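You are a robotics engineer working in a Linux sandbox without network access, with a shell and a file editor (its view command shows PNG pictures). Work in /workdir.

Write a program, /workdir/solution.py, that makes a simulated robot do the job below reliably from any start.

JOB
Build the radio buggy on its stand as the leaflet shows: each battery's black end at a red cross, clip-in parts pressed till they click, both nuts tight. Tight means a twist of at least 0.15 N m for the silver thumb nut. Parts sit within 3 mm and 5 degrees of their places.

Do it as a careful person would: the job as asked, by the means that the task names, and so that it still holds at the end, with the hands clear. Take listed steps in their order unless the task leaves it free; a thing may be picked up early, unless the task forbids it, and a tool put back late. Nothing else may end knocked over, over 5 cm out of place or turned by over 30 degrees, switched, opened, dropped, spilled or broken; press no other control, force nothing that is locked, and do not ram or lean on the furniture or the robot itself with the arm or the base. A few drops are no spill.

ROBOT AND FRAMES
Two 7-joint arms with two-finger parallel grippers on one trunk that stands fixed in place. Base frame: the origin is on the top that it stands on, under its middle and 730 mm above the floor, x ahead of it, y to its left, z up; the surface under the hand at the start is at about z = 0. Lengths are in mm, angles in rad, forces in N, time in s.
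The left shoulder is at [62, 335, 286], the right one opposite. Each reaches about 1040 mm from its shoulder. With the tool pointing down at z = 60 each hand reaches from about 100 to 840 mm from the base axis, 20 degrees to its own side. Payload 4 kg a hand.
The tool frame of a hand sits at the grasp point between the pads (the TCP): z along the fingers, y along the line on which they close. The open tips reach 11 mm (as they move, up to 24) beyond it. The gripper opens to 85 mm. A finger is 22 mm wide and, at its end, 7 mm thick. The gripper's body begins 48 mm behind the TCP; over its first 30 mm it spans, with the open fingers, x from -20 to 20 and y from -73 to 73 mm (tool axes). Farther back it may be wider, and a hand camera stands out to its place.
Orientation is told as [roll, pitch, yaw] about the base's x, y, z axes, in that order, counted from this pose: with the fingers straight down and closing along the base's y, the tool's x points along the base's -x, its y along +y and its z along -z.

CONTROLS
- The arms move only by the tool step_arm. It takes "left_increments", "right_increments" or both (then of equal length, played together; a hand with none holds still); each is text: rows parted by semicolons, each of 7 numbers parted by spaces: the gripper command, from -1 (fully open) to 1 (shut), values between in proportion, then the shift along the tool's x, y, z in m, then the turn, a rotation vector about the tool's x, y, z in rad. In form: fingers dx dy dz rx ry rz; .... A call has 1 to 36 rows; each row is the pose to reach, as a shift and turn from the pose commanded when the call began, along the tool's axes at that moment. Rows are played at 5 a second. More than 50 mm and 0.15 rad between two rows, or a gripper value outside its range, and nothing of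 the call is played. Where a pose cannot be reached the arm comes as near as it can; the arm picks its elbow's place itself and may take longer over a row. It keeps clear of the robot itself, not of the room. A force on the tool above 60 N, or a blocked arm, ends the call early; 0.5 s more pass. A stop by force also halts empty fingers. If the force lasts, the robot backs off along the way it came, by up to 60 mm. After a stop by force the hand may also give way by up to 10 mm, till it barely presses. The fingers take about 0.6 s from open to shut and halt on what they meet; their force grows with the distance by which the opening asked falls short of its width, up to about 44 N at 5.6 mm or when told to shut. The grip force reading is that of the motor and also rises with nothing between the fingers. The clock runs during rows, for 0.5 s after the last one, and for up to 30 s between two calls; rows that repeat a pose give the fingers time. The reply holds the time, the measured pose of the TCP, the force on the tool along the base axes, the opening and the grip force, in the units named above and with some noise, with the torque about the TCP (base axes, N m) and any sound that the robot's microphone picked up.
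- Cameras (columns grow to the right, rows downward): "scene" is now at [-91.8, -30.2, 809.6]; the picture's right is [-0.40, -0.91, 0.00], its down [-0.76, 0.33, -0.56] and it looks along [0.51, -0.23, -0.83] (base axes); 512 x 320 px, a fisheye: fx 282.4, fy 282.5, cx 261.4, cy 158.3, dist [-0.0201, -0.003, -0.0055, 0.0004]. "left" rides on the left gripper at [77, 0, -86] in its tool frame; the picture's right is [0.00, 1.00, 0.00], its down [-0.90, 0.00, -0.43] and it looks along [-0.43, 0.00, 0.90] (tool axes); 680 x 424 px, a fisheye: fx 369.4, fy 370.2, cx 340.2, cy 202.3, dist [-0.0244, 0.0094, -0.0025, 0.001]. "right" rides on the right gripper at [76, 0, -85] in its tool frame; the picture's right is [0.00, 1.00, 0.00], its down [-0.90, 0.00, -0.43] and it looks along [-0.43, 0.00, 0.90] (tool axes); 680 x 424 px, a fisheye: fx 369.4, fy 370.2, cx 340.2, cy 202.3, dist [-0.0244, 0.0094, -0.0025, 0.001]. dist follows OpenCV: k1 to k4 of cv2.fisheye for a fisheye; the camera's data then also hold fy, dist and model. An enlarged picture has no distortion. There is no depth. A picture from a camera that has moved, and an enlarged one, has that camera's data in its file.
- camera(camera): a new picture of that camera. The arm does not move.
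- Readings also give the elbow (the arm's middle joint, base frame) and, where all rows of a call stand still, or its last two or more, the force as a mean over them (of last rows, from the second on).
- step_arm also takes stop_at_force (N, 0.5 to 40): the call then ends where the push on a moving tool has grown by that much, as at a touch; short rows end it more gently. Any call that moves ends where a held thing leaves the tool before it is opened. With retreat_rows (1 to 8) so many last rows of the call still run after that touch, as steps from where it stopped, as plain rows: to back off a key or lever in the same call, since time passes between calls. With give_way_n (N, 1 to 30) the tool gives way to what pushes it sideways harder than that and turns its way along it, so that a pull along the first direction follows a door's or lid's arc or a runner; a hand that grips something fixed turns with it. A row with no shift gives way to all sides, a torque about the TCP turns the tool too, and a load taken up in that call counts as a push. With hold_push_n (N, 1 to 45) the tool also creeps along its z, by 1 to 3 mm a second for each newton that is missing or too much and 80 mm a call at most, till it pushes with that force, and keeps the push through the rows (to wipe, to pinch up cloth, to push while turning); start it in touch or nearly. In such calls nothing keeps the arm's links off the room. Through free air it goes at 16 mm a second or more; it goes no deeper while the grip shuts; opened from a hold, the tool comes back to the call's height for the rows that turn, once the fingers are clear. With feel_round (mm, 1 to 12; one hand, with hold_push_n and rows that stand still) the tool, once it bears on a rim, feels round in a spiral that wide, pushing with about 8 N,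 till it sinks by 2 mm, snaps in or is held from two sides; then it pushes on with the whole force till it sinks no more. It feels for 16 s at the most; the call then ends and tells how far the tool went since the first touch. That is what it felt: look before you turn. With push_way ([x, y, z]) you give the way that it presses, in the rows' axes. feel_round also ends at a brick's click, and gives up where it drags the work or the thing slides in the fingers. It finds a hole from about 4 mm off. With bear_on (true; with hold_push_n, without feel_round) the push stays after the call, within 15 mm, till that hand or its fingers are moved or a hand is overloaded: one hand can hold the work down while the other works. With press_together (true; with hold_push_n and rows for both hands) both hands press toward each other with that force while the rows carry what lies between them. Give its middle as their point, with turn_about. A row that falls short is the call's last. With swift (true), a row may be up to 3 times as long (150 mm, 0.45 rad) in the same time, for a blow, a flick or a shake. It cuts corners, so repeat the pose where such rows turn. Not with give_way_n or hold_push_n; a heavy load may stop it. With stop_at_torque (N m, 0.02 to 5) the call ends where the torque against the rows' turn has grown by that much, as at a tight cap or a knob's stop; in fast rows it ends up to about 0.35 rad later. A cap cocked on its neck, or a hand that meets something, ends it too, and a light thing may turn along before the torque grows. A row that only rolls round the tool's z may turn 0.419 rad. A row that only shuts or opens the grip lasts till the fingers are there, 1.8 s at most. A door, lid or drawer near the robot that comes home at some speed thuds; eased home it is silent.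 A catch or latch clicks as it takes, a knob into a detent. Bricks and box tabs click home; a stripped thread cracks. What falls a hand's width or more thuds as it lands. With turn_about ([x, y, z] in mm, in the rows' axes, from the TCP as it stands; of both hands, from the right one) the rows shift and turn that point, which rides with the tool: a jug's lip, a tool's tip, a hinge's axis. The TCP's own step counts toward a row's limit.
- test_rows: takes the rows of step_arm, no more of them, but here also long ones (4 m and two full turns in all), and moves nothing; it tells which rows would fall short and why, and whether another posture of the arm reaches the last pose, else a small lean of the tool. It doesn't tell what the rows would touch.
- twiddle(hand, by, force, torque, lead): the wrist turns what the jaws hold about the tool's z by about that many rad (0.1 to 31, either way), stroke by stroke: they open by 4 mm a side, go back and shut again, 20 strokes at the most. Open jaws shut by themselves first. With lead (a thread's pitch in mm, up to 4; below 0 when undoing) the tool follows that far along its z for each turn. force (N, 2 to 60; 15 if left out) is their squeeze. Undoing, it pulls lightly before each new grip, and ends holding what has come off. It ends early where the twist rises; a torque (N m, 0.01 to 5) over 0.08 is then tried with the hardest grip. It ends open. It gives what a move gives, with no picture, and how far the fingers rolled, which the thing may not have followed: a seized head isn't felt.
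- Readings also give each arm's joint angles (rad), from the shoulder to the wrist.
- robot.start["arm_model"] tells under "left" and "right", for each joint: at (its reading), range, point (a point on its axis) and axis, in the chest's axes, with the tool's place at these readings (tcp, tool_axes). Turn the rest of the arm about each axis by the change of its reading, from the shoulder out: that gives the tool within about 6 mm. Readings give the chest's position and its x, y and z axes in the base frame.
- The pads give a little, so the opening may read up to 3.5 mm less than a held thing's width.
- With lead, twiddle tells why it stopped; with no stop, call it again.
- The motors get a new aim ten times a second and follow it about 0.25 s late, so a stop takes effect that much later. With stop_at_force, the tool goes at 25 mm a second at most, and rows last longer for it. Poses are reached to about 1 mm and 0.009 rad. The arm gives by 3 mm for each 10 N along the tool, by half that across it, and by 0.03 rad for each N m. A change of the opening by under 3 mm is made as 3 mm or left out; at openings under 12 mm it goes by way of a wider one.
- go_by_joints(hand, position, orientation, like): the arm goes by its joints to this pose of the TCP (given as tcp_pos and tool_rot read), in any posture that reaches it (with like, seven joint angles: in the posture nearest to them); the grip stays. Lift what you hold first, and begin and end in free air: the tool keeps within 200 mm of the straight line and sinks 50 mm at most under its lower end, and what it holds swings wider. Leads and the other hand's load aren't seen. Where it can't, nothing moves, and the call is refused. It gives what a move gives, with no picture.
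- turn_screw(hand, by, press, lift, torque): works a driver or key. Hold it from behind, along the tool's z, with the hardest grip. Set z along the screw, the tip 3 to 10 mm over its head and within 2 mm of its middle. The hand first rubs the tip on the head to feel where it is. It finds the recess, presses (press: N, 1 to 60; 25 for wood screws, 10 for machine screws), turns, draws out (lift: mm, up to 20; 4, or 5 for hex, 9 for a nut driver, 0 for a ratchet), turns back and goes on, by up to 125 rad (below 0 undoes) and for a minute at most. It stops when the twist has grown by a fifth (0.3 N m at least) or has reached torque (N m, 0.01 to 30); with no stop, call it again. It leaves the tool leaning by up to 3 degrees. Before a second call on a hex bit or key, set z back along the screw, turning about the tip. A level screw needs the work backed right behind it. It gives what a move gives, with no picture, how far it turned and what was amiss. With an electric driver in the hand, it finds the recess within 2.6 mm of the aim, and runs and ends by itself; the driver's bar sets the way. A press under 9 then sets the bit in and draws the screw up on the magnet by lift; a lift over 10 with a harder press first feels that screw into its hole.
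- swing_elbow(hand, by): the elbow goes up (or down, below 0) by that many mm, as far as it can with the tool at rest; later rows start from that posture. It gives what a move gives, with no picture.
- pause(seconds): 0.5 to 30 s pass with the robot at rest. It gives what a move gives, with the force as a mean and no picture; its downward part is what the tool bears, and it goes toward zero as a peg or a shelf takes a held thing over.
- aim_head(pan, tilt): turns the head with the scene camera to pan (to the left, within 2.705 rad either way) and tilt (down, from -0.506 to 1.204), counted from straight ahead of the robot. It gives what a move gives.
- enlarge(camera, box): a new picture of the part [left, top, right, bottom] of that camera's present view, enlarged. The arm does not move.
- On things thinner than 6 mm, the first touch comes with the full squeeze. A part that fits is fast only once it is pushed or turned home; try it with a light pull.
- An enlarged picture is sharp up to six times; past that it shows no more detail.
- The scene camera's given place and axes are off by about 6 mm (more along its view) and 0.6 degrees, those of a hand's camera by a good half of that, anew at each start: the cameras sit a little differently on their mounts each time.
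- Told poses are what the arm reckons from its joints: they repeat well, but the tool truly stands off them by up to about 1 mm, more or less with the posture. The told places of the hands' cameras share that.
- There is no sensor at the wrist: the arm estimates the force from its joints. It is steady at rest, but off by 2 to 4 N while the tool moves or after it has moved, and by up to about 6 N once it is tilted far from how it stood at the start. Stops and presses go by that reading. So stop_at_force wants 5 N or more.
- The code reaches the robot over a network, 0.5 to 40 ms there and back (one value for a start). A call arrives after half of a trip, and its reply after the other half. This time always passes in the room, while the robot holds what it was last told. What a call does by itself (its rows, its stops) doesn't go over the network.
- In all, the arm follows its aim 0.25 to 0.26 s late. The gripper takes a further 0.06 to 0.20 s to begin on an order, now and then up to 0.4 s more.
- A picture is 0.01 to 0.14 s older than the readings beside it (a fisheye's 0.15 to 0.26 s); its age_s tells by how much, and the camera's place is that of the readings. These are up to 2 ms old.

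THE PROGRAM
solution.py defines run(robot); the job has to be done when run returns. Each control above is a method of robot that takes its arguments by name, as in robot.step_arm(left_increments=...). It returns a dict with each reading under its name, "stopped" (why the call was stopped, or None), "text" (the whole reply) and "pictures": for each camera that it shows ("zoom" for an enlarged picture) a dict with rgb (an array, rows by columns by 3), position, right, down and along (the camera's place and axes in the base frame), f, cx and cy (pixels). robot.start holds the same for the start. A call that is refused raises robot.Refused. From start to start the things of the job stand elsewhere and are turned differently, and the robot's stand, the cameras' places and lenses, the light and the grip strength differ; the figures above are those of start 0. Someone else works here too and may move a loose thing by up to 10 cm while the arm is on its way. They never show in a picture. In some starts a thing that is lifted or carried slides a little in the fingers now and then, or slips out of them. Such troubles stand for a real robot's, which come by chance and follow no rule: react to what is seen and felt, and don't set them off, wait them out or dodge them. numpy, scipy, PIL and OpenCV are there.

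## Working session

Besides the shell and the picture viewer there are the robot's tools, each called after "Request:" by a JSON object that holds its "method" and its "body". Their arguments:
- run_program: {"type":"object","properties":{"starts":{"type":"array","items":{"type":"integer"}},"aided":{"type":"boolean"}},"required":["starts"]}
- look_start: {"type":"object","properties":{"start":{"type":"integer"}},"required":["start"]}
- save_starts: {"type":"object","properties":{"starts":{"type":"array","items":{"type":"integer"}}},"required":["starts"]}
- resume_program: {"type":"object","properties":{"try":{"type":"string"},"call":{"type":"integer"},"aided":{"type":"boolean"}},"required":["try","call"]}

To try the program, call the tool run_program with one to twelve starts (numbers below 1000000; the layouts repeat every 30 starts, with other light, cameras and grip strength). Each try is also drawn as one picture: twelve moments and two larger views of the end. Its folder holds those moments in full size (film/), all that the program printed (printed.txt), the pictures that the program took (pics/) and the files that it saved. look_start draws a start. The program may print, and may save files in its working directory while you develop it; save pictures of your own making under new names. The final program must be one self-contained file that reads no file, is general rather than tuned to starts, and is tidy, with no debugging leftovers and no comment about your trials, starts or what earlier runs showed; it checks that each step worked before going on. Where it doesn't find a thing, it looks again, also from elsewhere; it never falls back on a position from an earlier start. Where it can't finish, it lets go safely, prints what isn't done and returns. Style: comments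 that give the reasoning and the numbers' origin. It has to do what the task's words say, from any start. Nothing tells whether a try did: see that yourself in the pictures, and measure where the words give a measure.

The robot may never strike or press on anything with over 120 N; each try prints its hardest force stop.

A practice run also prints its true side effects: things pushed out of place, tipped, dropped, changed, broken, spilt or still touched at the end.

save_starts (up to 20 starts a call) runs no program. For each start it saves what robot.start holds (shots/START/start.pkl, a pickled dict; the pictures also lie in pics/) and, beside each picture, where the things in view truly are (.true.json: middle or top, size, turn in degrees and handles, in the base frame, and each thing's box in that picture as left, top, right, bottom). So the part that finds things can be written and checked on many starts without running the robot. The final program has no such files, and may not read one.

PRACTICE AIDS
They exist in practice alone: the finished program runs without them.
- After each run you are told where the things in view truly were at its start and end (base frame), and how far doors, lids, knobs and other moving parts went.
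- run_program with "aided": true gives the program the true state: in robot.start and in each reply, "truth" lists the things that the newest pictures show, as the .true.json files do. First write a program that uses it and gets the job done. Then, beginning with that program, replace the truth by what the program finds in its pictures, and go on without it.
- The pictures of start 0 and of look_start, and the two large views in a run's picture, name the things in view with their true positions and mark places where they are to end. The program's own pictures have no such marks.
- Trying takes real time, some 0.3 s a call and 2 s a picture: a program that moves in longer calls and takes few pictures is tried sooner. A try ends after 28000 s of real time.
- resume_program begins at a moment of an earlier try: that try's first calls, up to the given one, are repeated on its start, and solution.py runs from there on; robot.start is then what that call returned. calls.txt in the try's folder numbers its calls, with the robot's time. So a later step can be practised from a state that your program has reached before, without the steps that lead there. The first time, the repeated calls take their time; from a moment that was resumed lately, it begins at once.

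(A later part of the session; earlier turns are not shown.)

```bash
cd /workdir && cat src/a_geom.py src/b_models.py
```

```text
import functools
import itertools
import re

import cv2
import numpy as np
from scipy.optimize import least_squares
from scipy.spatial import ConvexHull
from scipy.spatial.distance import cdist
from scipy.spatial.transform import Rotation

X, Y, Z = np.eye(3)
BATCH = 1000    # points or rays that are worked on at once; more would only take memory


# ---------------------------------------------------------------- geometry (mm, rad)

def unit(v):
    v = np.asarray(v, float)
    return v / (np.linalg.norm(v, axis=-1, keepdims=True) + 1e-12)


def batches(rows):
    return (rows[k:k + BATCH] for k in range(0, len(rows), BATCH))


def turn(vector):
    """The 4 x 4 pose that turns by a rotation vector."""
    T = np.eye(4)
    T[:3, :3] = cv2.Rodrigues(np.asarray(vector, float))[0]
    return T


def swing(a, b):
    """The shortest turn that takes direction a to direction b."""
    axis = np.cross(a, b)
    return turn(unit(axis) * np.arctan2(np.linalg.norm(axis), np.dot(a, b)))


def shift(x, y=None, z=None):
    T = np.eye(4)
    T[:3, 3] = x if y is None else (x, y, z)
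    return T


def frame(x_axis, y_axis, z_axis, origin):
    T = shift(origin)
    T[:3, :3] = np.column_stack([x_axis, y_axis, z_axis])
    return T


def inv(T):
    out = np.eye(4)
    out[:3, :3] = T[:3, :3].T
    out[:3, 3] = -T[:3, :3].T @ T[:3, 3]
    return out


def carry(T, points):
    return np.asarray(points, float) @ T[:3, :3].T + T[:3, 3]


def rotvec(T):
    return Rotation.from_matrix(T[:3, :3]).as_rotvec()


def nudged(T, twist):
    """T shifted by twist[:3] and turned by twist[3:] about its own origin, both in the outer axes."""
    out = T.copy()
    out[:3, :3] = turn(twist[3:])[:3, :3] @ T[:3, :3]
    out[:3, 3] += twist[:3]
    return out


def between(A, B, share):
    """The pose that lies this share of the way from A to B."""
    return nudged(A, share * np.r_[B[:3, 3] - A[:3, 3], rotvec(B @ inv(A))])


def apart(A, B):
    """Distance and angle between two poses."""
    return np.linalg.norm(A[:3, 3] - B[:3, 3]), np.linalg.norm(rotvec(B @ inv(A)))


def box(xs, ys, zs, paint, bevel=None):
    """A block. bevel = (height, inset in x, inset in y) draws its top in, like the chassis' lead-ins."""
    if bevel is None:
        return np.array(list(itertools.product(xs, ys, zs)), float), paint
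    h, dx, dy = bevel
    (x0, x1), (y0, y1) = sorted(xs), sorted(ys)
    lower = itertools.product(xs, ys, (zs[0], zs[1] - h))
    upper = itertools.product((x0 + dx, x1 - dx), (y0 + dy, y1 - dy), zs[1:])
    return np.array([*lower, *upper], float), paint


def prism(axis, outline, span, paint):
    """An outline, given in the two other coordinates, drawn out along an axis (0, 1 or 2)."""
    return np.array([np.insert(np.array(p, float), axis, s) for s in span for p in outline]), paint


def lathe(axis, profile, paint, at=(0, 0), sides=24):
    """A round piece from (place along the axis, radius) pairs."""
    angles = np.arange(sides) * 2 * np.pi / sides
    # Corners lie a little outside the circle and flats as much inside it.
    ring = np.c_[np.cos(angles), np.sin(angles)] * 2 / (1 + np.cos(np.pi / sides))
    return np.vstack([np.insert(ring * r + at, axis, s, axis=1) for s, r in profile]), paint


def moved(T, pieces):
    return [(carry(T, corners), paint) for corners, paint in pieces]


class Solid:
    """A union of convex, painted pieces, for ray casting, clearance tests and edge prediction."""

    def __init__(self, pieces):
        self.pieces = pieces
        self.corners = np.vstack([corners for corners, _ in pieces])
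        self.paints = np.array([PAINTS.index(paint) for _, paint in pieces])
        planes, self.first, ends, sides, owner = [], [], [], [], []
        base = 0
        for k, (corners, _) in enumerate(pieces):
            hull = ConvexHull(corners)
            self.first.append(sum(map(len, planes)))
            _, once = np.unique(hull.equations.round(4) + 0.0, axis=0, return_index=True)
            planes.append(hull.equations[once])
            normals = hull.equations[:, :3]
            for a, (triangle, neighbours) in enumerate(zip(hull.simplices, hull.neighbors)):
                for opposite, b in enumerate(neighbours):
                    if a < b and normals[a] @ normals[b] < 0.99999:
                        ends.append(base + np.delete(triangle, opposite))
                        sides.append((normals[a], normals[b]))
                        owner.append(k)
            base += len(corners)
        self.planes = np.vstack(planes).astype(np.float32)
        self.ends, self.sides, self.owner = np.array(ends), np.array(sides), np.array(owner)
        # Facets of round pieces meet at under 25 degrees and show no line between them.
        self.creased = (self.sides[:, 0] * self.sides[:, 1]).sum(1) < np.cos(0.45)
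        self.low, self.high = self.corners.min(0), self.corners.max(0)
        self.middle = (self.low + self.high) / 2
        self.radius = np.linalg.norm(self.corners - self.middle, axis=1).max()

    def cast(self, origin, rays):
        """For each ray, how many of its lengths away it enters the solid (inf if never), and the paint there."""
        if len(rays) > BATCH:
            return tuple(map(np.concatenate, zip(*(self.cast(origin, batch) for batch in batches(rays)))))
        closing = rays.astype(np.float32) @ self.planes[:, :3].T
        closing[np.abs(closing) < 1e-7] = 1e-7
        reach = -(self.planes[:, :3] @ origin.astype(np.float32) + self.planes[:, 3]) / closing
        enter = np.maximum.reduceat(np.where(closing < 0, reach, 0), self.first, axis=1)
        leave = np.minimum.reduceat(np.where(closing > 0, reach, np.inf), self.first, axis=1)
        enter[enter >= leave] = np.inf
        return enter.min(1), self.paints[enter.argmin(1)]

    def heights(self, points):
        """How far each point lies outside each piece, by its faces."""
        return np.maximum.reduceat(points.astype(np.float32) @ self.planes[:, :3].T + self.planes[:, 3], self.first, axis=1)

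    def clearance(self, points, exact_within=25):
        """A lower bound on each point's distance from the solid; negative inside it."""
        out = np.maximum(self.low - points, points - self.high).max(1)
        near = out < exact_within
        if near.any():
            out[near] = np.maximum(out[near], np.concatenate([self.heights(batch).min(1) for batch in batches(points[near])]))
        return out

    def advance(self, points, least_margin):
        """How far the solid can go along its z, coming from behind, until it is within a margin of a point.

        The margin grows towards the back, where a small turn about the origin makes a large shift.
        """
        least = np.inf
        for (corners, _), planes in zip(self.pieces, np.split(self.planes, self.first[1:])):
            margin = least_margin * max(1, -corners[:, 2].max() / 25)
            low, high = corners.min(0) - margin, corners.max(0) + margin
            ahead = points[(points[:, 0] > low[0]) & (points[:, 0] < high[0]) & (points[:, 1] > low[1]) & (points[:, 1] < high[1])]
            if len(ahead):
                facing = np.where(np.abs(planes[:, 2]) < 1e-6, 1e-6, planes[:, 2])
                reach = (ahead @ planes[:, :3].T + planes[:, 3] - margin) / facing
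                enter, leave = reach[:, facing > 0].max(1), reach[:, facing < 0].min(1)
                least = min(least, enter[enter < leave].min(initial=np.inf))
        return least

    @functools.cache
    def skin(self, spacing):
        """Points all over the surface, about this far apart; corners and edges are preferred."""
        ends = self.corners[self.ends]
        edge, share = self.along_edges(np.arange(len(ends)), spacing / 2)
        points = [self.corners, ends[edge, 0] + share[:, None] * (ends[edge, 1] - ends[edge, 0])]
        for corners, _ in self.pieces:
            for a, b, c in corners[ConvexHull(corners).simplices]:
                steps = [np.linspace(0, 1, 2 + int(1.5 * np.linalg.norm(side) / spacing)) for side in (b - a, c - a)]
                u, v = (grid.ravel() for grid in np.meshgrid(*steps))
                points.append((a + u[:, None] * (b - a) + v[:, None] * (c - a))[u + v <= 1])
        points = np.vstack(points)
        points = points[self.clearance(points) > -0.05]
        points = points[np.unique(np.floor(points / spacing), axis=0, return_index=True)[1]]
        return np.vstack([points, self.corners]).astype(np.float32)

    @functools.cache
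    def skin_paints(self, spacing):
        """Later pieces paint over earlier ones, as labels do."""
        return np.concatenate([self.paints[::-1][(self.heights(batch)[:, ::-1] < 0.3).argmax(1)] for batch in batches(self.skin(spacing))])

    def along_edges(self, chosen, spacing):
        """Evenly spaced samples on the chosen edges: the edge and the share of its length."""
        lengths = np.linalg.norm(np.diff(self.corners[self.ends[chosen]], axis=1)[:, 0], axis=1)
        total = np.cumsum(lengths)
        marks = np.arange(spacing / 2, total[-1], spacing)
        k = np.searchsorted(total, marks)
        return chosen[k], 1 - (total[k] - marks) / lengths[k]


class Thing:
    """A solid at a pose."""

    def __init__(self, solid, pose):
        self.solid, self.pose = solid, pose

    @property
    def middle(self):
        return carry(self.pose, self.solid.middle)

    def outline(self, border=0):
        """The corners of a box round it."""
        return carry(self.pose, list(itertools.product(*zip(self.solid.low - border, self.solid.high + border))))

    def cast(self, origin, rays):
        back = inv(self.pose)
        return self.solid.cast(carry(back, origin), rays @ back[:3, :3].T)

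    def clearance(self, points, exact_within=25):
        return self.solid.clearance(carry(inv(self.pose), points), exact_within)


# ---------------------------------------------------------------- the kit, as measured in enlarged pictures

# Typical colours, with the light's colour cast taken out.
COLOURS = {
    'table': (151, 139, 101), 'mat': (84, 119, 96), 'wood': (150, 119, 85), 'grey': (127, 128, 130),
    'blue': (54, 90, 148), 'green': (78, 146, 86), 'purple': (110, 76, 136), 'red': (180, 74, 64),
    'orange': (168, 94, 40), 'yellow': (118, 94, 30), 'black': (54, 53, 52), 'white': (188, 186, 179),
    'paper': (164, 160, 151), 'steel': (117, 115, 110), 'brass': (111, 91, 42), 'silver': (181, 179, 174),
    'mirror': (116, 107, 77), 'hole': (19, 19, 18), 'robot': (31, 31, 30),
}
PAINTS = list(COLOURS)
LOG_COLOURS = np.log(np.array(list(COLOURS.values()), float) + 6)
# These may show any brightness and take on the colour of what is near them.
SHINY = np.isin(PAINTS, ('steel', 'brass', 'hole', 'mirror', 'silver', 'robot'))
BOTH = (-1, 1)

# Places along the chassis, whose frame has its origin on the middle of its floor and x to the front.
DECK = 32.0                             # the floor's height over the table
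AXLES, POSTS = (-82, 82), (-44, 60)
BAY_MIDDLE = -8
BAYS = (-17.75, 17.75, 0)               # the middle one last: its neighbours then guide it in


def chassis_pieces():
    def rib(xs, ys, height):
        return box(xs, ys, (0, height), 'grey', (1.2, 0.7, 0.7))

    pieces = [box((-118, 118), (-28, 28), (-4, 0), 'grey'), box((-126, 126), (-25, 25), (-DECK, -4), 'wood'),
              box((-74, -58), (-19.3, 6.3), (0, 3), 'grey'),
              rib((-76, -74), (-17, 4), 6.1), rib((-58, -56), (-17, 4), 6.1),
              rib((-70.7, -61.3), (-20.8, -19.3), 6.1), rib((-70.7, -61.3), (6.3, 7.8), 6.1)]
    for s in BOTH:
        pieces += [box((s * 118.4, s * 124.4), (-20, 20), (-4, 0), 'wood'),
                   box((s * 126, s * 147), (-12, 12), (-DECK, 2 - DECK), 'steel'),
                   box((-45, 45), (s * 28.4, s * 34.4), (-DECK, 5), 'wood'),
                   box((BAY_MIDDLE + s * 25.7, BAY_MIDDLE + s * 28.8), (-28, 28), (0, 12), 'grey', (1.5, 1, 0.1)),
                   rib((38 + s * 12.4, 38 + s * 14.5), (-20.4, 20.4), 4.6),
                   rib((23.5, 52.5), (s * 18.3, s * 20.4), 4.6),
                   rib((-110.4 + s * 4.2, -110.4 + s * 6.6), (-12.5, 12.5), 12),
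                   rib((-117, -103.8), (s * 10.2, s * 12.5), 12),
                   rib((-76 + s * 23.4, -76 + s * 25.5), (-22.5, 22.5), 3.7),
                   rib((82 + s * 14.4, 82 + s * 16.5), (-22.5, 22.5), 3.7),
                   lathe(2, [(0, 3), (8, 3), (11, 1.3)], 'grey', (110, s * 14), 16)]
        for x in AXLES:
            pieces.append(box((x - 8, x + 8), (s * 21, s * 27), (0, 11), 'grey'))
            pieces += [box((x + t * 2.4, x + t * 8), (s * 21, s * 27), (0, 18), 'grey', (2.5, 1.5, 1.5)) for t in BOTH]
        pieces += [box((-28, 12), (s * y - 1.5, s * y + 1.5), (0, 7.4), 'grey', (1.5, 1, 1)) for y in (8.87, 26.6)]
        pieces += [box((36, 40), (s * y - 1.25, s * y + 1.25), (0, 0.2), 'brass') for y in (3, 9)]
    for x in POSTS:
        pieces += [lathe(2, [(0, 4.1), (32, 4.1)], 'grey', (x, 0), 16),
                   lathe(2, [(32, 2.4), (47, 2.4), (48, 1.6)], 'steel', (x, 0), 16)]
    for y in BAYS:
        pieces += [box((8 - a, 8 + a), (y - b, y + b), (0, 0.15), 'red') for a, b in ((5, 1.2), (1.2, 5))]
    return pieces


def motor_pieces():
    # A circle of 20 mm with two flats 15.5 mm apart.
    arc = np.linspace(-0.887, 0.887, 7)
    outline = 10 * np.vstack([s * np.c_[np.sin(arc), np.cos(arc)] for s in BOTH])
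    return [prism(1, outline, (-12.6, -8), 'red'), prism(1, outline, (-8, 12.3), 'steel'),
            lathe(1, [(12.3, 1), (15.2, 1)], 'steel', sides=8), lathe(1, [(15.2, 4.9), (21.4, 4.9)], 'brass', sides=16)]


def axle_pieces():
    pieces = [lathe(1, [(-28, 2), (28, 2)], 'steel', sides=16)]
    for s in BOTH:
        pieces += [lathe(1, [(s * 27.6, 4.3), (s * 29, 5.6), (s * 34, 5.6)], 'yellow', sides=16),
                   lathe(1, [(s * 34, 19.5), (s * 36.5, 23.5), (s * 51.5, 23.5), (s * 54, 19.5)], 'black', sides=20),
                   lathe(1, [(s * 33.9, 14.5), (s * 54.1, 15)], 'yellow', sides=16)]
    return pieces


def cap_pieces(half, height, paint):
    """The gearbox cover and the axle clamp: a roof on two legs, with a block over each bearing."""
    pieces = [box((-half, half), (-27, 27), (height - 3, height), paint, (0.7, 0.7, 0.7))]
    for s in BOTH:
        pieces += [box((-half, half), (s * 21.2, s * 27), (18.2, height - 3), paint),
                   box((s * (half - 3), s * half), (-20.1, 20.1), (0, height - 3), paint)]
    return pieces


def body_pieces():
    def slab(outline, paint):
        return np.array([(x, s * y, z) for x, y, z in outline for s in BOTH], float), paint

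    pieces = [box((-101, 99), (-28, 28), (0, 2.5), 'red'),
              slab([(-26.5, 20.5, 2.5), (44, 20.5, 2.5), (44, 20.5, 4.5), (-26.5, 20.5, 4.5),
                    (-14, 19.8, 20.7), (23, 19.8, 20.7)], 'red'),
              slab([(99, 25.7, 2.5), (99, 25.7, 0), (119, 25.7, -10.2), (118, 25.7, -12)], 'red'),
              slab([(27.5, 16.4, 17.5), (41.6, 16.4, 6.7), (26.5, 16.4, 16.5), (40.6, 16.4, 5.7)], 'black'),
              lathe(2, [(2.5, 5.6), (11.6, 5.6)], 'black', (-76, 13), 16)]
    for s in BOTH:
        pieces += [prism(1, [(-49, 0), (51.5, 0), (46, -12), (-43.5, -12)], (s * 26, s * 28), 'red'),
                   box((67.7, 98.6), (s * 2.7, s * 9.3), (2.5, 2.7), 'white'),
                   box((-11.4, 19.4), (s * 2.7, s * 9.3), (20.7, 20.9), 'white')]
    return pieces + [lathe(2, [(2.5, 2.8), (2.6, 2.8)], 'hole', (x, 0), 16) for x in POSTS]


def jaw_pieces(gap):
    """The palm and the fingers with their links, in the tool's frame."""
    tip, y = tip_reach(gap), gap / 2
    pieces = [prism(0, [(-20, -48), (20, -48), (43, -80), (43, -100), (-43, -100), (-43, -80)], (-20, 20), 'robot')]
    for s in BOTH:
        pieces += [box((-11, 11), (s * y, s * (y + 7.3)), (tip - 37.5, tip), 'robot'),
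                   box((-7.7, 7.7), (s * (y + 1), s * (y + 12.5)), (tip - 45, tip - 6.5), 'robot'),
                   prism(0, [(s * a, b) for a, b in ((y + 2, tip - 38), (y + 14, tip - 38), (y + 32, tip - 47),
                                                     (62 + y / 6, -66 - y / 2), (40, -96), (8, -80))], (-14, 14), 'robot'),
                   prism(0, [(s * a, b) for a, b in ((y + 1, tip - 46), (y + 14, tip - 40), (20, -84), (6, -80))],
                         (-19.7, 19.7), 'robot')]
    return pieces


def tip_reach(gap):
    """How far the finger tips stand beyond the TCP: 11 mm when open and 24 mm when shut, on links of 57.5 mm."""
    return np.sqrt(57.5 ** 2 - (gap / 2 - 5.7) ** 2) - 33.1


@functools.cache
def jaws(gap):
    """What a hand's camera sees of that hand."""
    return Solid(jaw_pieces(gap))


@functools.cache
def gripper(gap):
    """The whole hand: jaws, wrist, the camera on its stalk and the two housings."""
    return Solid(jaw_pieces(gap) + [
        lathe(2, [(-90, 38), (-190, 46)], 'robot', sides=8),
        prism(1, [(30, -112), (62, -90), (84, -82), (97, -108), (35, -128)], (-14, 14), 'robot'),
        box((30, 74), (-47, 47), (-163, -139), 'robot'), box((-52, -30), (-18, 18), (-124, -80), 'robot')])


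CHASSIS = Solid(chassis_pieces())
BATTERY_RACK = Solid([box((-30, 30), (-75, 75), (0, 10), 'wood')] + [
    box((s * 17, s * 23), (y + t * 6.3, y + t * 9.1), (10, 12.3), 'wood') for s in BOTH for t in BOTH for y in (-50, 0, 50)])
AERIAL_RACK = Solid([box((-22, 22), (-84.5, 135), (0, 10), 'wood'),
                     lathe(2, [(10, 7.7), (20, 7.7)], 'wood', sides=16), lathe(2, [(19, 5.9), (20.1, 5.9)], 'hole', sides=16),
                     box((-14, 14), (-62, -46.5), (10, 24), 'wood'), box((-11, 11), (-59, -49.5), (23, 24.1), 'hole'),
                     *(lathe(2, [(10, 1.8), (19, 1.8)], 'steel', (0, y), 8) for y in (55, 112))])
# The leaflet is an A3 card that leans back on a prop; its origin is the middle of its lower edge.
LEAFLET = Solid([prism(1, [(0, 0), (134, 265), (193, 0)], (-210, 210), 'paper')])


class Hold:
    """Two opposite faces that the pads can take, at these two places along an axis of the part.

    enough: the area in mm2 that the pads should cover. within: limits on the part's z for that area.
    squash: how much the faces give in the grip.
    """

    def __init__(self, axis, span, enough, within=(-np.inf, np.inf), squash=0):
        self.axis, self.span, self.enough, self.within, self.squash = axis, span, enough, within, squash
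        self.width = span[1] - span[0]
        self.gap = self.width - squash

    def patch(self, solid):
        """Points, one to the mm2, midway between the faces wherever both are there."""
        across = [np.arange(solid.low[k] + 0.5, solid.high[k]) for k in range(3) if k != self.axis]
        grid = np.array(list(itertools.product(*across)))
        both = [solid.clearance(np.insert(grid, self.axis, end, axis=1)) < 0
                for end in (self.span[0] + 0.3, self.span[1] - 0.3)]
        points = np.insert(grid[both[0] & both[1]], self.axis, np.mean(self.span), axis=1)
        return points[(points[:, 2] >= self.within[0]) & (points[:, 2] <= self.within[1])]


class Kind:
    """A sort of part: its shape, how it can be held, how it can lie, and the turns that leave it the same.

    downs: the part's directions that can point down when it lies on the table, the usual one first.
    least_support: the share of its edges that a picture has to show before it is believed.
    family: a kind that it may be taken for from afar.
    """

    def __init__(self, name, pieces, holds, downs, half_turn=None, round_about=None, least_support=0.55, family=None):
        self.name, self.solid, self.holds, self.round_about = name, Solid(pieces), holds, round_about
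        self.least_support, self.family = least_support, family or self
        self.twins = [np.eye(4)] if round_about is None else [turn(round_about * a) for a in STEPS]
        if half_turn is not None:
            self.twins += [turn(half_turn * np.pi) @ twin for twin in self.twins]
        self.rests = [self.resting(unit(down)) for down in downs]
        self.lyings = [pose for rest in self.rests for pose in self.turned(rest)]

    def resting(self, down):
        """The pose on the table, with the middle over the origin."""
        pose = (swing(down, -Z) if down[2] < 0.99 else turn(X * np.pi)) @ shift(-self.solid.middle)
        return shift(-Z * carry(pose, self.solid.corners)[:, 2].min()) @ pose

    def turned(self, rest):
        """A resting pose turned round the vertical in steps, until it looks the same again."""
        twins = rest[:3, :3] @ np.array(self.twins)[:, :3, :3]
        poses = [turn(Z * yaw) @ rest for yaw in STEPS]
        return [rest, *itertools.takewhile(lambda pose: np.abs(twins - pose[:3, :3]).max((1, 2)).min() > 0.05, poses[1:])]


class Part(Thing):
    def __init__(self, kind, pose):
        super().__init__(kind.solid, pose)
        self.kind, self.support = kind, 0.0

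    @property
    def lies_as_usual(self):
        return any((self.pose @ twin)[2, :3] @ self.kind.rests[0][2, :3] > 0.95 for twin in self.kind.twins)

    def overlaps(self, other):
        """Whether the two take up so much of the same room that they cannot both be there."""
        return any((a.clearance(carry(b.pose, b.solid.skin(4))) < 1.5).mean() > 0.25 for a, b in ((self, other), (other, self)))

    def pose_like(self, goal):
        """Of the poses that leave the part as it is, the one turned most like the goal."""
        pose = min((self.pose @ twin for twin in self.kind.twins), key=lambda pose: apart(pose, goal)[1])
        axis = self.kind.round_about
        return pose if axis is None else pose @ turn(axis * (rotvec(inv(pose) @ goal) @ axis))


STEPS = np.radians(np.arange(0, 360, 15))
MOTOR = Kind('motor', motor_pieces(), [Hold(1, (-12.6, 21.4), 65), Hold(0, (-7.75, 7.75), 150), Hold(2, (-10, 10), 50)],
             [X, -Z, -Y], half_turn=Y)
# A squeezed tyre takes the whole axle out of shape. Across the tread that does no harm; across its width it would.
AXLE_HOLDS = [Hold(0, (-23.5, 23.5), 80, squash=15.5)]
REAR_AXLE = Kind('rear axle', axle_pieces() + [lathe(1, [(9, 12.1), (15, 12.1)], 'white', sides=20)], AXLE_HOLDS,
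                 [-Z, Y, -Y], round_about=Y)
FRONT_AXLE = Kind('front axle', axle_pieces(), AXLE_HOLDS, [-Z, Y], half_turn=Z, round_about=Y, family=REAR_AXLE)
COVER = Kind('gearbox cover', cap_pieces(23, 29, 'blue'), [Hold(0, (-23, 23), 200), Hold(1, (-27, 27), 150)],
             [-Z, X, Z, Y, (0, 18.2, -6.9)], half_turn=Z)
CLAMP = Kind('axle clamp', cap_pieces(14, 23, 'green'), [Hold(0, (-14, 14), 180), Hold(1, (-27, 27), 60)],
             [-Z, X, Z, (0, 18.2, -6.9)], half_turn=Z)
BATTERY = Kind('battery', [lathe(0, [(-25, 6.3), (-24.3, 7), (9, 7)], 'orange'), lathe(0, [(9, 7), (23.3, 7), (24, 6.3)], 'black'),
                           lathe(0, [(24, 2.5), (25.2, 2.5)], 'steel', sides=12)],
               [Hold(1, (-7, 7), 60)], [-Z, -X], round_about=X)
BUMPER = Kind('bumper', [prism(2, [(-9, -31), (9.2, -31), (16, -23.5), (19, 0), (16, 23.5), (9.2, 31), (-9, 31)], (0, 14), 'black'),
                         *(lathe(2, [(-0.1, 3.3), (14.1, 3.3)], 'hole', (0, s * 14), 16) for s in BOTH)],
              [Hold(1, (-31, 31), 90), Hold(2, (0, 14), 200), Hold(0, (-9, 19), 50)], [-Z, Z, -X, Y, -Y])
RECEIVER = Kind('receiver', [box((-12, 12), (-18, 18), (0, 17), 'purple'), box((-8, 8), (-14, 14), (17, 17.2), 'white')],
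                [Hold(1, (-18, 18), 180), Hold(0, (-12, 12), 180), Hold(2, (0, 17), 180)], [-Z, X, Y, Z], half_turn=Z)
BODY = Kind('body', body_pieces(), [Hold(1, (-28, 28), 180)], [-Z, Z, Y, -Y])
# The nut's fluted sides mirror the table, so only edges tell it from a shadow. Fingers on more than the top 8 mm would hit the cabin as they turn it.
NUT = Kind('thumb nut', [lathe(2, [(0, 6.5), (16, 6.5)], 'mirror'), lathe(2, [(16, 13), (27.8, 13)], 'mirror'),
                         lathe(2, [(27.8, 13), (28, 13)], 'silver'), lathe(2, [(-0.1, 2.7), (28.1, 2.7)], 'hole', sides=16)],
           [Hold(1, (-13, 13), 28, (21, 28))], [-Z, X, Z, (16, 0, -6.3)], round_about=Z, least_support=0.72)
WING = Kind('wing', [box((-4, 4), (-10, 10), (0, 56), 'black'), box((-15.5, 15.5), (-42, 42), (56, 59.7), 'white'),
                     *(box((-16.5, 16.5), (s * 42, s * 44.2), (50.5, 66), 'black') for s in BOTH)],
            [Hold(1, (-10, 10), 100, (0, 50)), Hold(0, (-4, 4), 200, (0, 50))], [(50.5, 0, -12.5), X, Z], half_turn=Z)
AERIAL = Kind('aerial', [lathe(2, [(0, 1.5), (1, 2.2), (8, 2.2)], 'black', sides=12),
                         lathe(2, [(8, 5.9), (24, 5.9), (30, 2.5)], 'black', sides=16), lathe(2, [(30, 1.45), (85, 1.45)], 'steel', sides=12),
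                         lathe(2, [(82.5, 1.6), (84.5, 4), (88.5, 4), (91, 1.9)], 'yellow', sides=16)],
              [Hold(1, (-5.9, 5.9), 40)], [-Z, (76, 0, 1.9)], round_about=Z)
```

```bash
cd /workdir && cat src/c_vision.py src/d_arm.py
```

```text
# ---------------------------------------------------------------- fitting models to pictures

class View:
    """An enlarged picture (so a plain pinhole one) with the pose of its camera."""

    def __init__(self, picture, mount=None):
        self.rgb = picture['rgb']
        right, along = unit(picture['right']), unit(picture['along'])
        right = unit(right - along * (right @ along))
        self.told = frame(right, np.cross(along, right), along, picture['position'])
        self.f = picture['f']
        # Pixel centres are at whole numbers here, at halves in the camera's data.
        self.centre = np.array([picture['cx'], picture['cy']]) - 0.5
        self.mount = Mount() if mount is None else mount
        self.size = np.array(self.rgb.shape[1::-1])
        self.cover = []     # parts of the robot that stand in the picture
        # In logarithms, light level and colour cast drop out of every difference.
        self.log = np.log(cv2.GaussianBlur(self.rgb.astype(np.float32), (0, 0), 0.9) + 6)

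    @property
    def pose(self):
        return self.told @ self.mount.offset

    def pixels(self, points):
        local = carry(inv(self.pose), points)
        return self.centre + self.f * local[..., :2] / np.maximum(local[..., 2:], 1)

    def rays(self, pixels):
        """Rays through pixels, of unit depth."""
        flat = (np.asarray(pixels, float) - self.centre) / self.f
        return np.concatenate([flat, np.ones_like(flat[..., :1])], -1) @ self.pose[:3, :3].T

    def on_level(self, pixels, z):
        rays, origin = self.rays(pixels), self.pose[:3, 3]
        return origin + rays * (z - origin[2]) / np.minimum(rays[..., 2:], -1e-3)

    def sees(self, pixels, border=0):
        return ((pixels >= border) & (pixels <= self.size - 1 - border)).all(-1)

    def cast(self, things, pixels):
        """Depth and paint of the nearest of the things at each pixel; the table where there is none."""
        rays, origin = self.rays(pixels), self.pose[:3, 3]
        depth, paint = np.full(len(rays), np.inf), np.full(len(rays), PAINTS.index('table'))
        for thing in things:
            off = np.linalg.norm(np.cross(unit(rays), thing.middle - origin), axis=1)
            near = np.flatnonzero(off < thing.solid.radius)
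            if len(near):
                reach, its_paint = thing.cast(origin, rays[near])
                closer = reach < depth[near]
                depth[near[closer]], paint[near[closer]] = reach[closer], its_paint[closer]
        return depth, paint


class Mount:
    """How a camera truly sits relative to its told pose, and the gains that take the colour cast out of its pictures."""

    def __init__(self):
        self.offset, self.gains = np.eye(4), np.ones(3)


def sample(image, pixels):
    pixels = pixels.astype(np.float32)
    return cv2.remap(image, pixels[..., 0], pixels[..., 1], cv2.INTER_LINEAR, borderMode=cv2.BORDER_REPLICATE)


def stress_hue(steps):
    """Log colour steps with the change of hue stressed: shadows and shading change only brightness."""
    grey = steps.mean(-1, keepdims=True)
    return (grey + 2.5 * (steps - grey)) / np.sqrt(3)


class Edges:
    """Points on the visible edges of a thing, each with the picture's edges that lie near it.

    Offsets are in mm at the point's distance, along the edge's normal in the picture.
    """

    def __init__(self, view, thing, others, reach, count=400):
        solid, eye = thing.solid, view.pose[:3, 3]
        ends = solid.corners[solid.ends]
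        facing = np.einsum('esk,ek->es', solid.sides, carry(inv(thing.pose), eye) - ends[:, 0]) > 0
        drawn = (facing[:, 0] != facing[:, 1]) | (facing.all(1) & solid.creased)
        at = view.pixels(carry(thing.pose, ends))
        drawn &= ((at.max(1) > 0) & (at.min(1) < view.size)).all(1)
        drawn = np.flatnonzero(drawn)
        self.count = 0
        if not len(drawn):
            return
        length = np.linalg.norm(ends[drawn, 1] - ends[drawn, 0], axis=1).sum()
        edge, share = solid.along_edges(drawn, max(0.5, length / (2 * count)))
        direction = unit(ends[edge, 1] - ends[edge, 0]) @ thing.pose[:3, :3].T
        points = carry(thing.pose, ends[edge, 0] + share[:, None] * (ends[edge, 1] - ends[edge, 0]))
        pixels = view.pixels(points)
        tangent = view.pixels(points + direction) - pixels
        depth = (points - eye) @ view.pose[:3, 2]
        scale = view.f / np.maximum(depth, 1)
        keep = np.flatnonzero(view.sees(pixels, 4) & (depth > 20) & (np.linalg.norm(tangent, axis=1) > 0.25 * scale))
        scene = [thing, *(other for other in others if other is not thing), *view.cover]
        keep = keep[view.cast(scene, pixels[keep])[0] > depth[keep] - 0.4]
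        self.count = len(keep)
        if not self.count:
            return
        self.points = points[keep]
        self.pixels, tangent, scale = pixels[keep], unit(tangent[keep]), scale[keep, None]
        self.normal = tangent[:, ::-1] * (1, -1)
        # How the offset changes when the point moves, and when all faces of the thing move outwards.
        flat = (self.pixels - view.centre) / view.f
        self.slope = np.c_[self.normal, -(self.normal * flat).sum(1)] @ view.pose[:3, :3].T
        a, b = solid.sides[edge[keep]].transpose(1, 0, 2) @ thing.pose[:3, :3].T
        self.growth_slope = (self.slope * (a + b)).sum(1) / np.maximum(1 + (a * b).sum(1), 0.5)
        before, after = (view.cast(scene, self.pixels + side * 0.25 * scale * self.normal)[1] for side in (-1, 1))
        self.paints = np.c_[before, after]
        self._find_steps(view, tangent, scale, reach)

    def _find_steps(self, view, tangent, scale, reach):
        half = int(np.clip(reach * np.median(scale), 3, 60)) + 2
        across = np.arange(-half, half + 1)[None, :, None] * self.normal[:, None]
        profile = np.mean([sample(view.log, self.pixels[:, None] + across + t * tangent[:, None])
                           for t in (-3, -1.5, 0, 1.5, 3)], axis=0)
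        steps = stress_hue(profile[:, 2:] - profile[:, :-2])
        strength = np.linalg.norm(steps, axis=2)
        # Between two paints the step must go the way that their colours lead one to expect.
        before, after = self.paints.T
        expected = stress_hue(LOG_COLOURS[after] - LOG_COLOURS[before])
        self.telling = (np.linalg.norm(expected, axis=1) > 0.35) & ~SHINY[before] & ~SHINY[after]
        agreeing = np.einsum('nsk,nk->ns', steps, unit(expected)).clip(0)
        strength = np.where(self.telling[:, None], agreeing ** 2 / (strength + 1e-6) + 0.1 * strength, strength)
        left, here, right = strength[:, :-2], strength[:, 1:-1], strength[:, 2:]
        peaks = np.where((here > left) & (here >= right), here, 0)
        best = np.argsort(-peaks, axis=1)[:, :8]
        left, here, right, peaks = (np.take_along_axis(a, best, 1) for a in (left, here, right, peaks))
        fine = (0.5 * (left - right) / np.minimum(left - 2 * here + right, -1e-6)).clip(-0.5, 0.5)
        self.offsets = (best - (half - 2) + fine) / scale
        # Grain and wood texture make steps of up to about 0.03; real edges 0.1 and more.
        self.trust = peaks ** 2 / (peaks ** 2 + 0.06 ** 2) * (0.5 + 0.5 * peaks / (peaks.max(1, keepdims=True) + 1e-6))
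        self.trust *= np.where(before != after, 1, 0.6)[:, None]
        self.pixel_size = 1 / scale[:, 0]

    def match(self, predicted, blur):
        """Each point's likely offset and the weight it deserves, if it lies near the predicted offset."""
        blur = np.maximum(blur, 0.7 * self.pixel_size)[:, None]
        odds = self.trust * np.exp(-0.5 * ((self.offsets - predicted[:, None]) / blur) ** 2)
        total = odds.sum(1)
        return (odds * self.offsets).sum(1) / (total + 1e-9), total / (total + 0.15)

    def slopes(self, origin):
        """How the offsets change with three shifts, three turns about the origin, and growth."""
        return np.c_[self.slope, np.cross(self.points - origin, self.slope), self.growth_slope]

    def support(self):
        """The share of the points between two paints that have a clear edge of the picture on them."""
        blur = np.maximum(0.4, 1.2 * self.pixel_size)[:, None]
        found = (self.trust * np.exp(-0.5 * (self.offsets / blur) ** 2)).max(1).clip(0, 0.6) / 0.6
        weight = np.where(self.paints[:, 0] != self.paints[:, 1], 1, 0.25)
        return found @ weight / weight.sum()


def solve_edges(terms, stiffness, pull, reach):
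    """The step in the unknowns that best lays the models' edges on the pictures' edges.

    terms: (Edges, slopes of their offsets by the unknowns). The prior, a stiffness matrix, draws the
    step towards pull. Matching starts as wide as the reach and narrows, so that no single wrong edge decides.
    """
    step = np.zeros(len(pull))
    for blur in np.geomspace(reach / 2, min(0.2, reach / 2), 10):
        normal, side = stiffness.copy(), stiffness @ pull
        for edges, slopes in terms:
            offsets, weights = edges.match(slopes @ step, blur)
            # Errors along one edge go together, so a view counts like some 40 points of 0.15 mm each.
            weights = weights * min(1, 40 / edges.count) / 0.15 ** 2
            normal += slopes.T @ (slopes * weights[:, None])
            side += slopes.T @ (weights * offsets)
        step = np.linalg.solve(normal, side)
    return step


def fit(views, thing, others, doubt, reaches=(3, 1.2, 0.6), axes=None):
    """Refines the thing's pose; returns how well the pictures' edges support it, from 0 to 1.

    doubt: how far its middle may be off and how far it may be turned, along the given axes (the base's by default).
    others: what else may be in sight.
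    """
    centred = shift(thing.solid.middle)
    start = thing.pose @ centred
    basis = np.eye(7)
    if axes is not None:
        basis[:6, :6] = np.kron(np.eye(2), axes[:3, :3])
    # Model errors and blur make a thing look some 0.2 mm stouter or slimmer, which must not be taken for its distance.
    stiffness = basis @ np.diag(np.r_[doubt, 0.2] ** -2) @ basis.T
    for reach in (*reaches, None):
        found = [Edges(view, thing, others, reach or 1) for view in views]
        found = [edges for edges in found if edges.count > 10]
        if not found:
            return 0.0
        if reach is None:
            return float(np.mean([edges.support() for edges in found]))
        pose = thing.pose @ centred
        pull = np.r_[start[:3, 3] - pose[:3, 3], rotvec(start @ inv(pose)), 0]
        terms = [(edges, edges.slopes(pose[:3, 3])) for edges in found]
        thing.pose = nudged(pose, solve_edges(terms, stiffness, pull, reach)[:6]) @ inv(centred)


def solve_mount(shots, guess):
    """A hand camera's offset and the level chassis' pose, from (told camera pose, chassis as that camera sees it) pairs."""
    def poses(v):
        return shift(v[:3]) @ turn(v[3:6]), nudged(guess, np.r_[v[6:9], 0, 0, v[9]])

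    def misfit(v):
        offset, chassis = poses(v)
        errors = [inv(chassis) @ told @ offset @ seen for told, seen in shots]
        # The arm's own reckoning is good to about 0.5 mm, a fitted tilt to 0.005 rad; the cameras sit some 4 mm and 0.006 rad off.
        return np.r_[np.concatenate([np.r_[e[:3, 3] / 0.5, rotvec(e) / 0.005] for e in errors]),
                     v[:3] / 4, v[3:6] / 0.006, v[6:8] / 10, (chassis[2, 3] - DECK) / 0.5]

    return poses(least_squares(misfit, np.zeros(10), x_scale='jac').x)


# ---------------------------------------------------------------- the arms

TOOL_DOWN = np.diag([-1.0, 1.0, -1.0, 1.0])     # the tool's pose at roll = pitch = yaw = 0
FULL_GAP = 85.0
# Balls along the upper arm, forearm and wrist, as shares of shoulder, elbow, wrist and TCP; and their radii.
ARM_BALLS = np.array([(1 - s, s, 0, 0) for s in np.linspace(0.2, 1, 8)] + [(0, 1 - s, s, 0) for s in np.linspace(0.15, 1, 7)]
                     + [(0, 0, 1 - s, s) for s in (0.15, 0.3)])
ARM_RADII = np.repeat([58, 50, 50], [8, 7, 2])
BALL = unit([v for v in itertools.product((-1, 0, 1), repeat=3) if any(v)])


class Trouble(Exception):
    """A step did not work out."""


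class Missing(Exception):
    """A part cannot be found, so trying again is of no use."""


class Chain:
    """Kinematics of one arm, from robot.start['arm_model']."""

    def __init__(self, start, name):
        model = start['arm_model'][name]
        chest = frame(*start['chest axes'], start['chest position'])
        self.at = np.array(model['at'])
        self.limit = np.array(model['range'])
        self.points = carry(chest, model['point'])
        self.axes = unit(np.array(model['axis']) @ chest[:3, :3].T)
        self.tool = chest @ frame(*model['tool_axes'], model['tcp'])
        # With all joints at zero the arm stands upright, its axes along z and y in turn.
        self.upright_tool, points, axes = (a[0] for a in self.forward(np.zeros(7)))
        self.signs = np.sign(axes.sum(1))
        self.shoulder = np.r_[points[0, :2], points[1, 2]]
        self.upper, self.fore = points[3, 2] - points[1, 2], points[5, 2] - points[3, 2]
        self.wrist_to_tcp = self.upright_tool[2, 3] - points[5, 2]

    def forward(self, joints):
        """For each row of joint angles: the tool's pose, and a point on each joint's axis, and that axis."""
        joints = np.atleast_2d(joints)
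        n = len(joints)
        turns = Rotation.from_rotvec(((joints - self.at)[..., None] * self.axes).reshape(-1, 3))
        turns = turns.as_matrix().reshape(n, 7, 3, 3)
        T = np.tile(np.eye(4), (n, 1, 1))
        points, axes = np.empty((n, 7, 3)), np.empty((n, 7, 3))
        for i in range(7):
            R = T[:, :3, :3].copy()
            points[:, i], axes[:, i] = R @ self.points[i] + T[:, :3, 3], R @ self.axes[i]
            T[:, :3, :3] = R @ turns[:, i]
            T[:, :3, 3] = points[:, i] - T[:, :3, :3] @ self.points[i]
        return T @ self.tool, points, axes

    def posture(self, pose, swivel=0.0, flipped=False, care=1.0):
        """Joint angles for a pose with the elbow up, or swivelled from there; None if a joint is near its end.

        flipped: with the forearm rolled by half a turn and the wrist bent the other way. care: scales the margins.
        """
        line = pose[:3, 3] - self.wrist_to_tcp * pose[:3, 2] - self.shoulder
        span = np.linalg.norm(line)
        bend = (span ** 2 - self.upper ** 2 - self.fore ** 2) / (2 * self.upper * self.fore)
        if abs(bend) > 0.96 - 0.03 * care:
            return None
        bend = np.arccos(bend)
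        lift = np.arctan2(self.fore * np.sin(bend), self.upper + self.fore * np.cos(bend))
        bearing = np.arctan2(line[1], line[0])
        upper = turn(Z * bearing) @ turn(Y * np.arccos(line[2] / span)) @ turn(Z * swivel) @ turn(-Y * lift)
        first = zyz(upper)
        if abs(wrapped(first[0] - bearing)) > np.pi / 2:
            first = wrapped(np.array([first[0] + np.pi, -first[1], first[2] + np.pi]))
        last = zyz((upper @ turn(Y * bend))[:3, :3].T @ pose[:3, :3] @ self.upright_tool[:3, :3].T)
        joints = np.r_[first, bend, last] * self.signs
        if flipped:
            joints[4:] = wrapped(np.array([joints[4] + np.pi, -joints[5], joints[6] + np.pi]))
        # The margins leave room for small corrections; a straight wrist would make those slow and wide.
        spare = np.minimum(joints - self.limit[:, 0], self.limit[:, 1] - joints)
        if (spare / care < (0.15, 0.1, 0.15, 0.06, 0.15, 0.08, 0.15)).any() or abs(joints[5]) < 0.15 * care:
            return None
        return joints


def zyz(R):
    middle = np.arccos(np.clip(R[2, 2], -1, 1))
    return np.array([np.arctan2(R[1, 2], R[0, 2]), middle, np.arctan2(R[2, 1], -R[2, 0])])


def wrapped(angle):
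    return (angle + np.pi) % (2 * np.pi) - np.pi


class Session:
    """The robot with its latest readings."""

    def __init__(self, robot):
        self.robot, self.reading = robot, robot.start
        self.sounds = []

    def call(self, control, **arguments):
        self.reading = getattr(self.robot, control)(**arguments)
        for line in re.findall(r'heard: (.*)', self.reading['text']):
            self.sounds += re.findall(r'snap|click|pop|thud|crack', line)
        return self.reading

    def enlarge(self, camera, box_, mount=None):
        reply = self.robot.enlarge(camera=camera, box=[int(round(v)) for v in box_])
        return View(reply['pictures']['zoom'], mount)


class Hand:
    """One arm with its gripper and camera."""

    def __init__(self, session, name):
        self.session, self.name = session, name
        self.chain = Chain(session.robot.start, name)
        self.mount = Mount()
        self.lens = session.robot.start['pictures'][name]
        self.told_camera = inv(self.pose) @ View(self.lens).told
        self.aim, self.asked_gap = self.pose, FULL_GAP      # as commanded
        self.resting = self.joints      # its posture while the other arm works

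    def read(self, key):
        return np.array(self.session.reading[f'{self.name}_{key}'], float)

    @property
    def pose(self):
        T = np.eye(4)
        T[:3, :3] = Rotation.from_euler('xyz', self.read('tool_rot')).as_matrix()
        return shift(self.read('tcp_pos')) @ T @ TOOL_DOWN

    @property
    def joints(self):
        return self.read('joint angles')

    @property
    def gap(self):
        return float(self.read('finger_gap'))

    @property
    def camera(self):
        """The camera's pose in the tool's frame."""
        return self.told_camera @ self.mount.offset

    def play(self, poses, **options):
        """Plays poses as rows, which count from the commanded pose."""
        back, grip = inv(self.aim), 1 - 2 * self.asked_gap / FULL_GAP
        steps = [back @ pose for pose in poses]
        rows = ';'.join(' '.join(f'{v:.6f}' for v in (grip, *step[:3, 3] / 1000, *rotvec(step))) for step in steps)
        reply = self.session.call('step_arm', **{f'{self.name}_increments': rows}, **options)
        # The joints move in steps of 0.1 degrees, so the measured pose scatters by 0.2 mm round the commanded one,
        # which is the better guide. Only where a call has not gone as told is the commanded pose unknown.
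        distance, angle = apart(poses[-1], self.pose)
        if distance > 1.5 or angle > 0.02 or reply['stopped']:
            self.aim = self.pose
        else:
            self.aim = shift(0.25 * (self.pose - poses[-1])[:3, 3]) @ poses[-1]
        return reply

    def slide(self, goal, speed=120, **options):
        """Goes straight to the goal at this speed in mm/s; rows last 0.2 s."""
        distance, angle = apart(self.aim, goal)
        count = int(np.clip(np.ceil(max(distance / (0.2 * speed), angle / 0.1)), 1, 35))
        return self.play([between(self.aim, goal, k / count) for k in range(1, count + 1)] + [goal], **options)

    def feel(self, goal, force, speed=10):
        """Slides towards the goal until it meets this force; tells whether it did."""
        return self.slide(goal, speed, stop_at_force=force)['stopped'] is not None

    def set_gap(self, gap):
        self.asked_gap = float(np.clip(gap, 0, FULL_GAP))
        # Rubber that gives in the grip is taken for a lost part, which ends the call early.
        for _ in range(3):
            if not self.play([self.aim] * 2)['stopped']:
                break

    def go(self, joints, splits=2):
        """Moves all joints evenly to these angles.

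        Where the tool would stray by 200 mm or sag by 50 mm, the robot picks a detour that cannot be foreseen,
        or refuses. So a way is halved until it stays far from both.
        """
        poses = self.chain.forward(np.linspace(self.joints, joints, 9))[0]
        way, pose = poses[:, :3, 3], poses[-1]
        stray = np.linalg.norm(way - np.linspace(way[0], way[-1], 9), axis=1).max()
        if stray < 100 and way[:, 2].min() > way[[0, -1], 2].min() - 25:
            orientation = Rotation.from_matrix((pose @ TOOL_DOWN)[:3, :3]).as_euler('xyz')
            try:
                before = self.joints
                reply = self.session.call('go_by_joints', hand=self.name, position=pose[:3, 3].tolist(),
                                          orientation=orientation.tolist(), like=joints.tolist())
            except self.session.robot.Refused as refusal:
                if not splits:
                    raise Trouble(refusal) from None
                splits -= 1
            else:
                self.aim = pose if apart(pose, self.pose)[0] < 1.5 else self.pose
                note('went', self.name, np.abs(self.joints - joints).max(), self.pose[:3, 3], 'took', DEV.took, 'len', np.linalg.norm(np.diff(way, axis=0), axis=1).sum(), 'dq', self.joints - before, 'at', self.joints)
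                if reply['stopped']:
                    raise Trouble(reply['stopped'])
                return
        self.go((self.joints + joints) / 2, splits)
        self.go(joints, splits)

    def look(self, points):
        """An enlarged picture that takes in these points, as far as the camera sees them."""
        view = self.session.enlarge(self.name, box_round(self.lens, self.pose @ self.camera, points), self.mount)
        # The camera's told pose wanders by a millimetre against the tool's, though the two are bolted together.
        view.told = self.pose @ self.told_camera
        view.cover = [Thing(jaws(round(self.gap)), self.pose)]
        return view

    def pose_to_see(self, point, bearing, tilt, distance, above=0):
        """The tool's pose from which the camera sees the point, along a line tilted from straight down towards the bearing.

        above: the angle by which the point lies above the picture's middle, away from the fingers.
        """
        along = np.array([np.sin(tilt) * np.cos(bearing), np.sin(tilt) * np.sin(bearing), -np.cos(tilt)])
        right = np.array([-np.sin(bearing), np.cos(bearing), 0])
        return frame(right, np.cross(along, right), along, point - distance * along) @ turn(-X * above) @ inv(self.camera)

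    def balls(self, joints):
        """For each posture, the tool's pose and the centres of balls that fill the arm from shoulder to gripper."""
        tools, points, _ = self.chain.forward(joints)
        wrist = tools[:, :3, 3] - self.chain.wrist_to_tcp * tools[:, :3, 2]
        ends = np.stack([np.broadcast_to(self.chain.shoulder, wrist.shape), points[:, 3], wrist, tools[:, :3, 3]], 1)
        return tools, ARM_BALLS @ ends


def box_round(lens, camera, points):
    """The box of a fisheye picture that holds the points. Its pixels count angles; the distortion is too small to matter."""
    local = carry(inv(camera), points)
    off = np.arctan2(np.linalg.norm(local[:, :2], axis=1), local[:, 2])
    size = np.array(lens['rgb'].shape[1::-1])
    pixels = np.clip((lens['cx'], lens['cy']) + lens['f'] * off[:, None] * unit(local[:, :2]), 0, size)
    # Enlarging more than six times shows no more detail.
    half = np.maximum(np.ptp(pixels, axis=0) / 2, size[0] / 12)
    centre = np.clip((pixels.min(0) + pixels.max(0)) / 2, half, size - half)
    return [*(centre - half), *(centre + half)]
```

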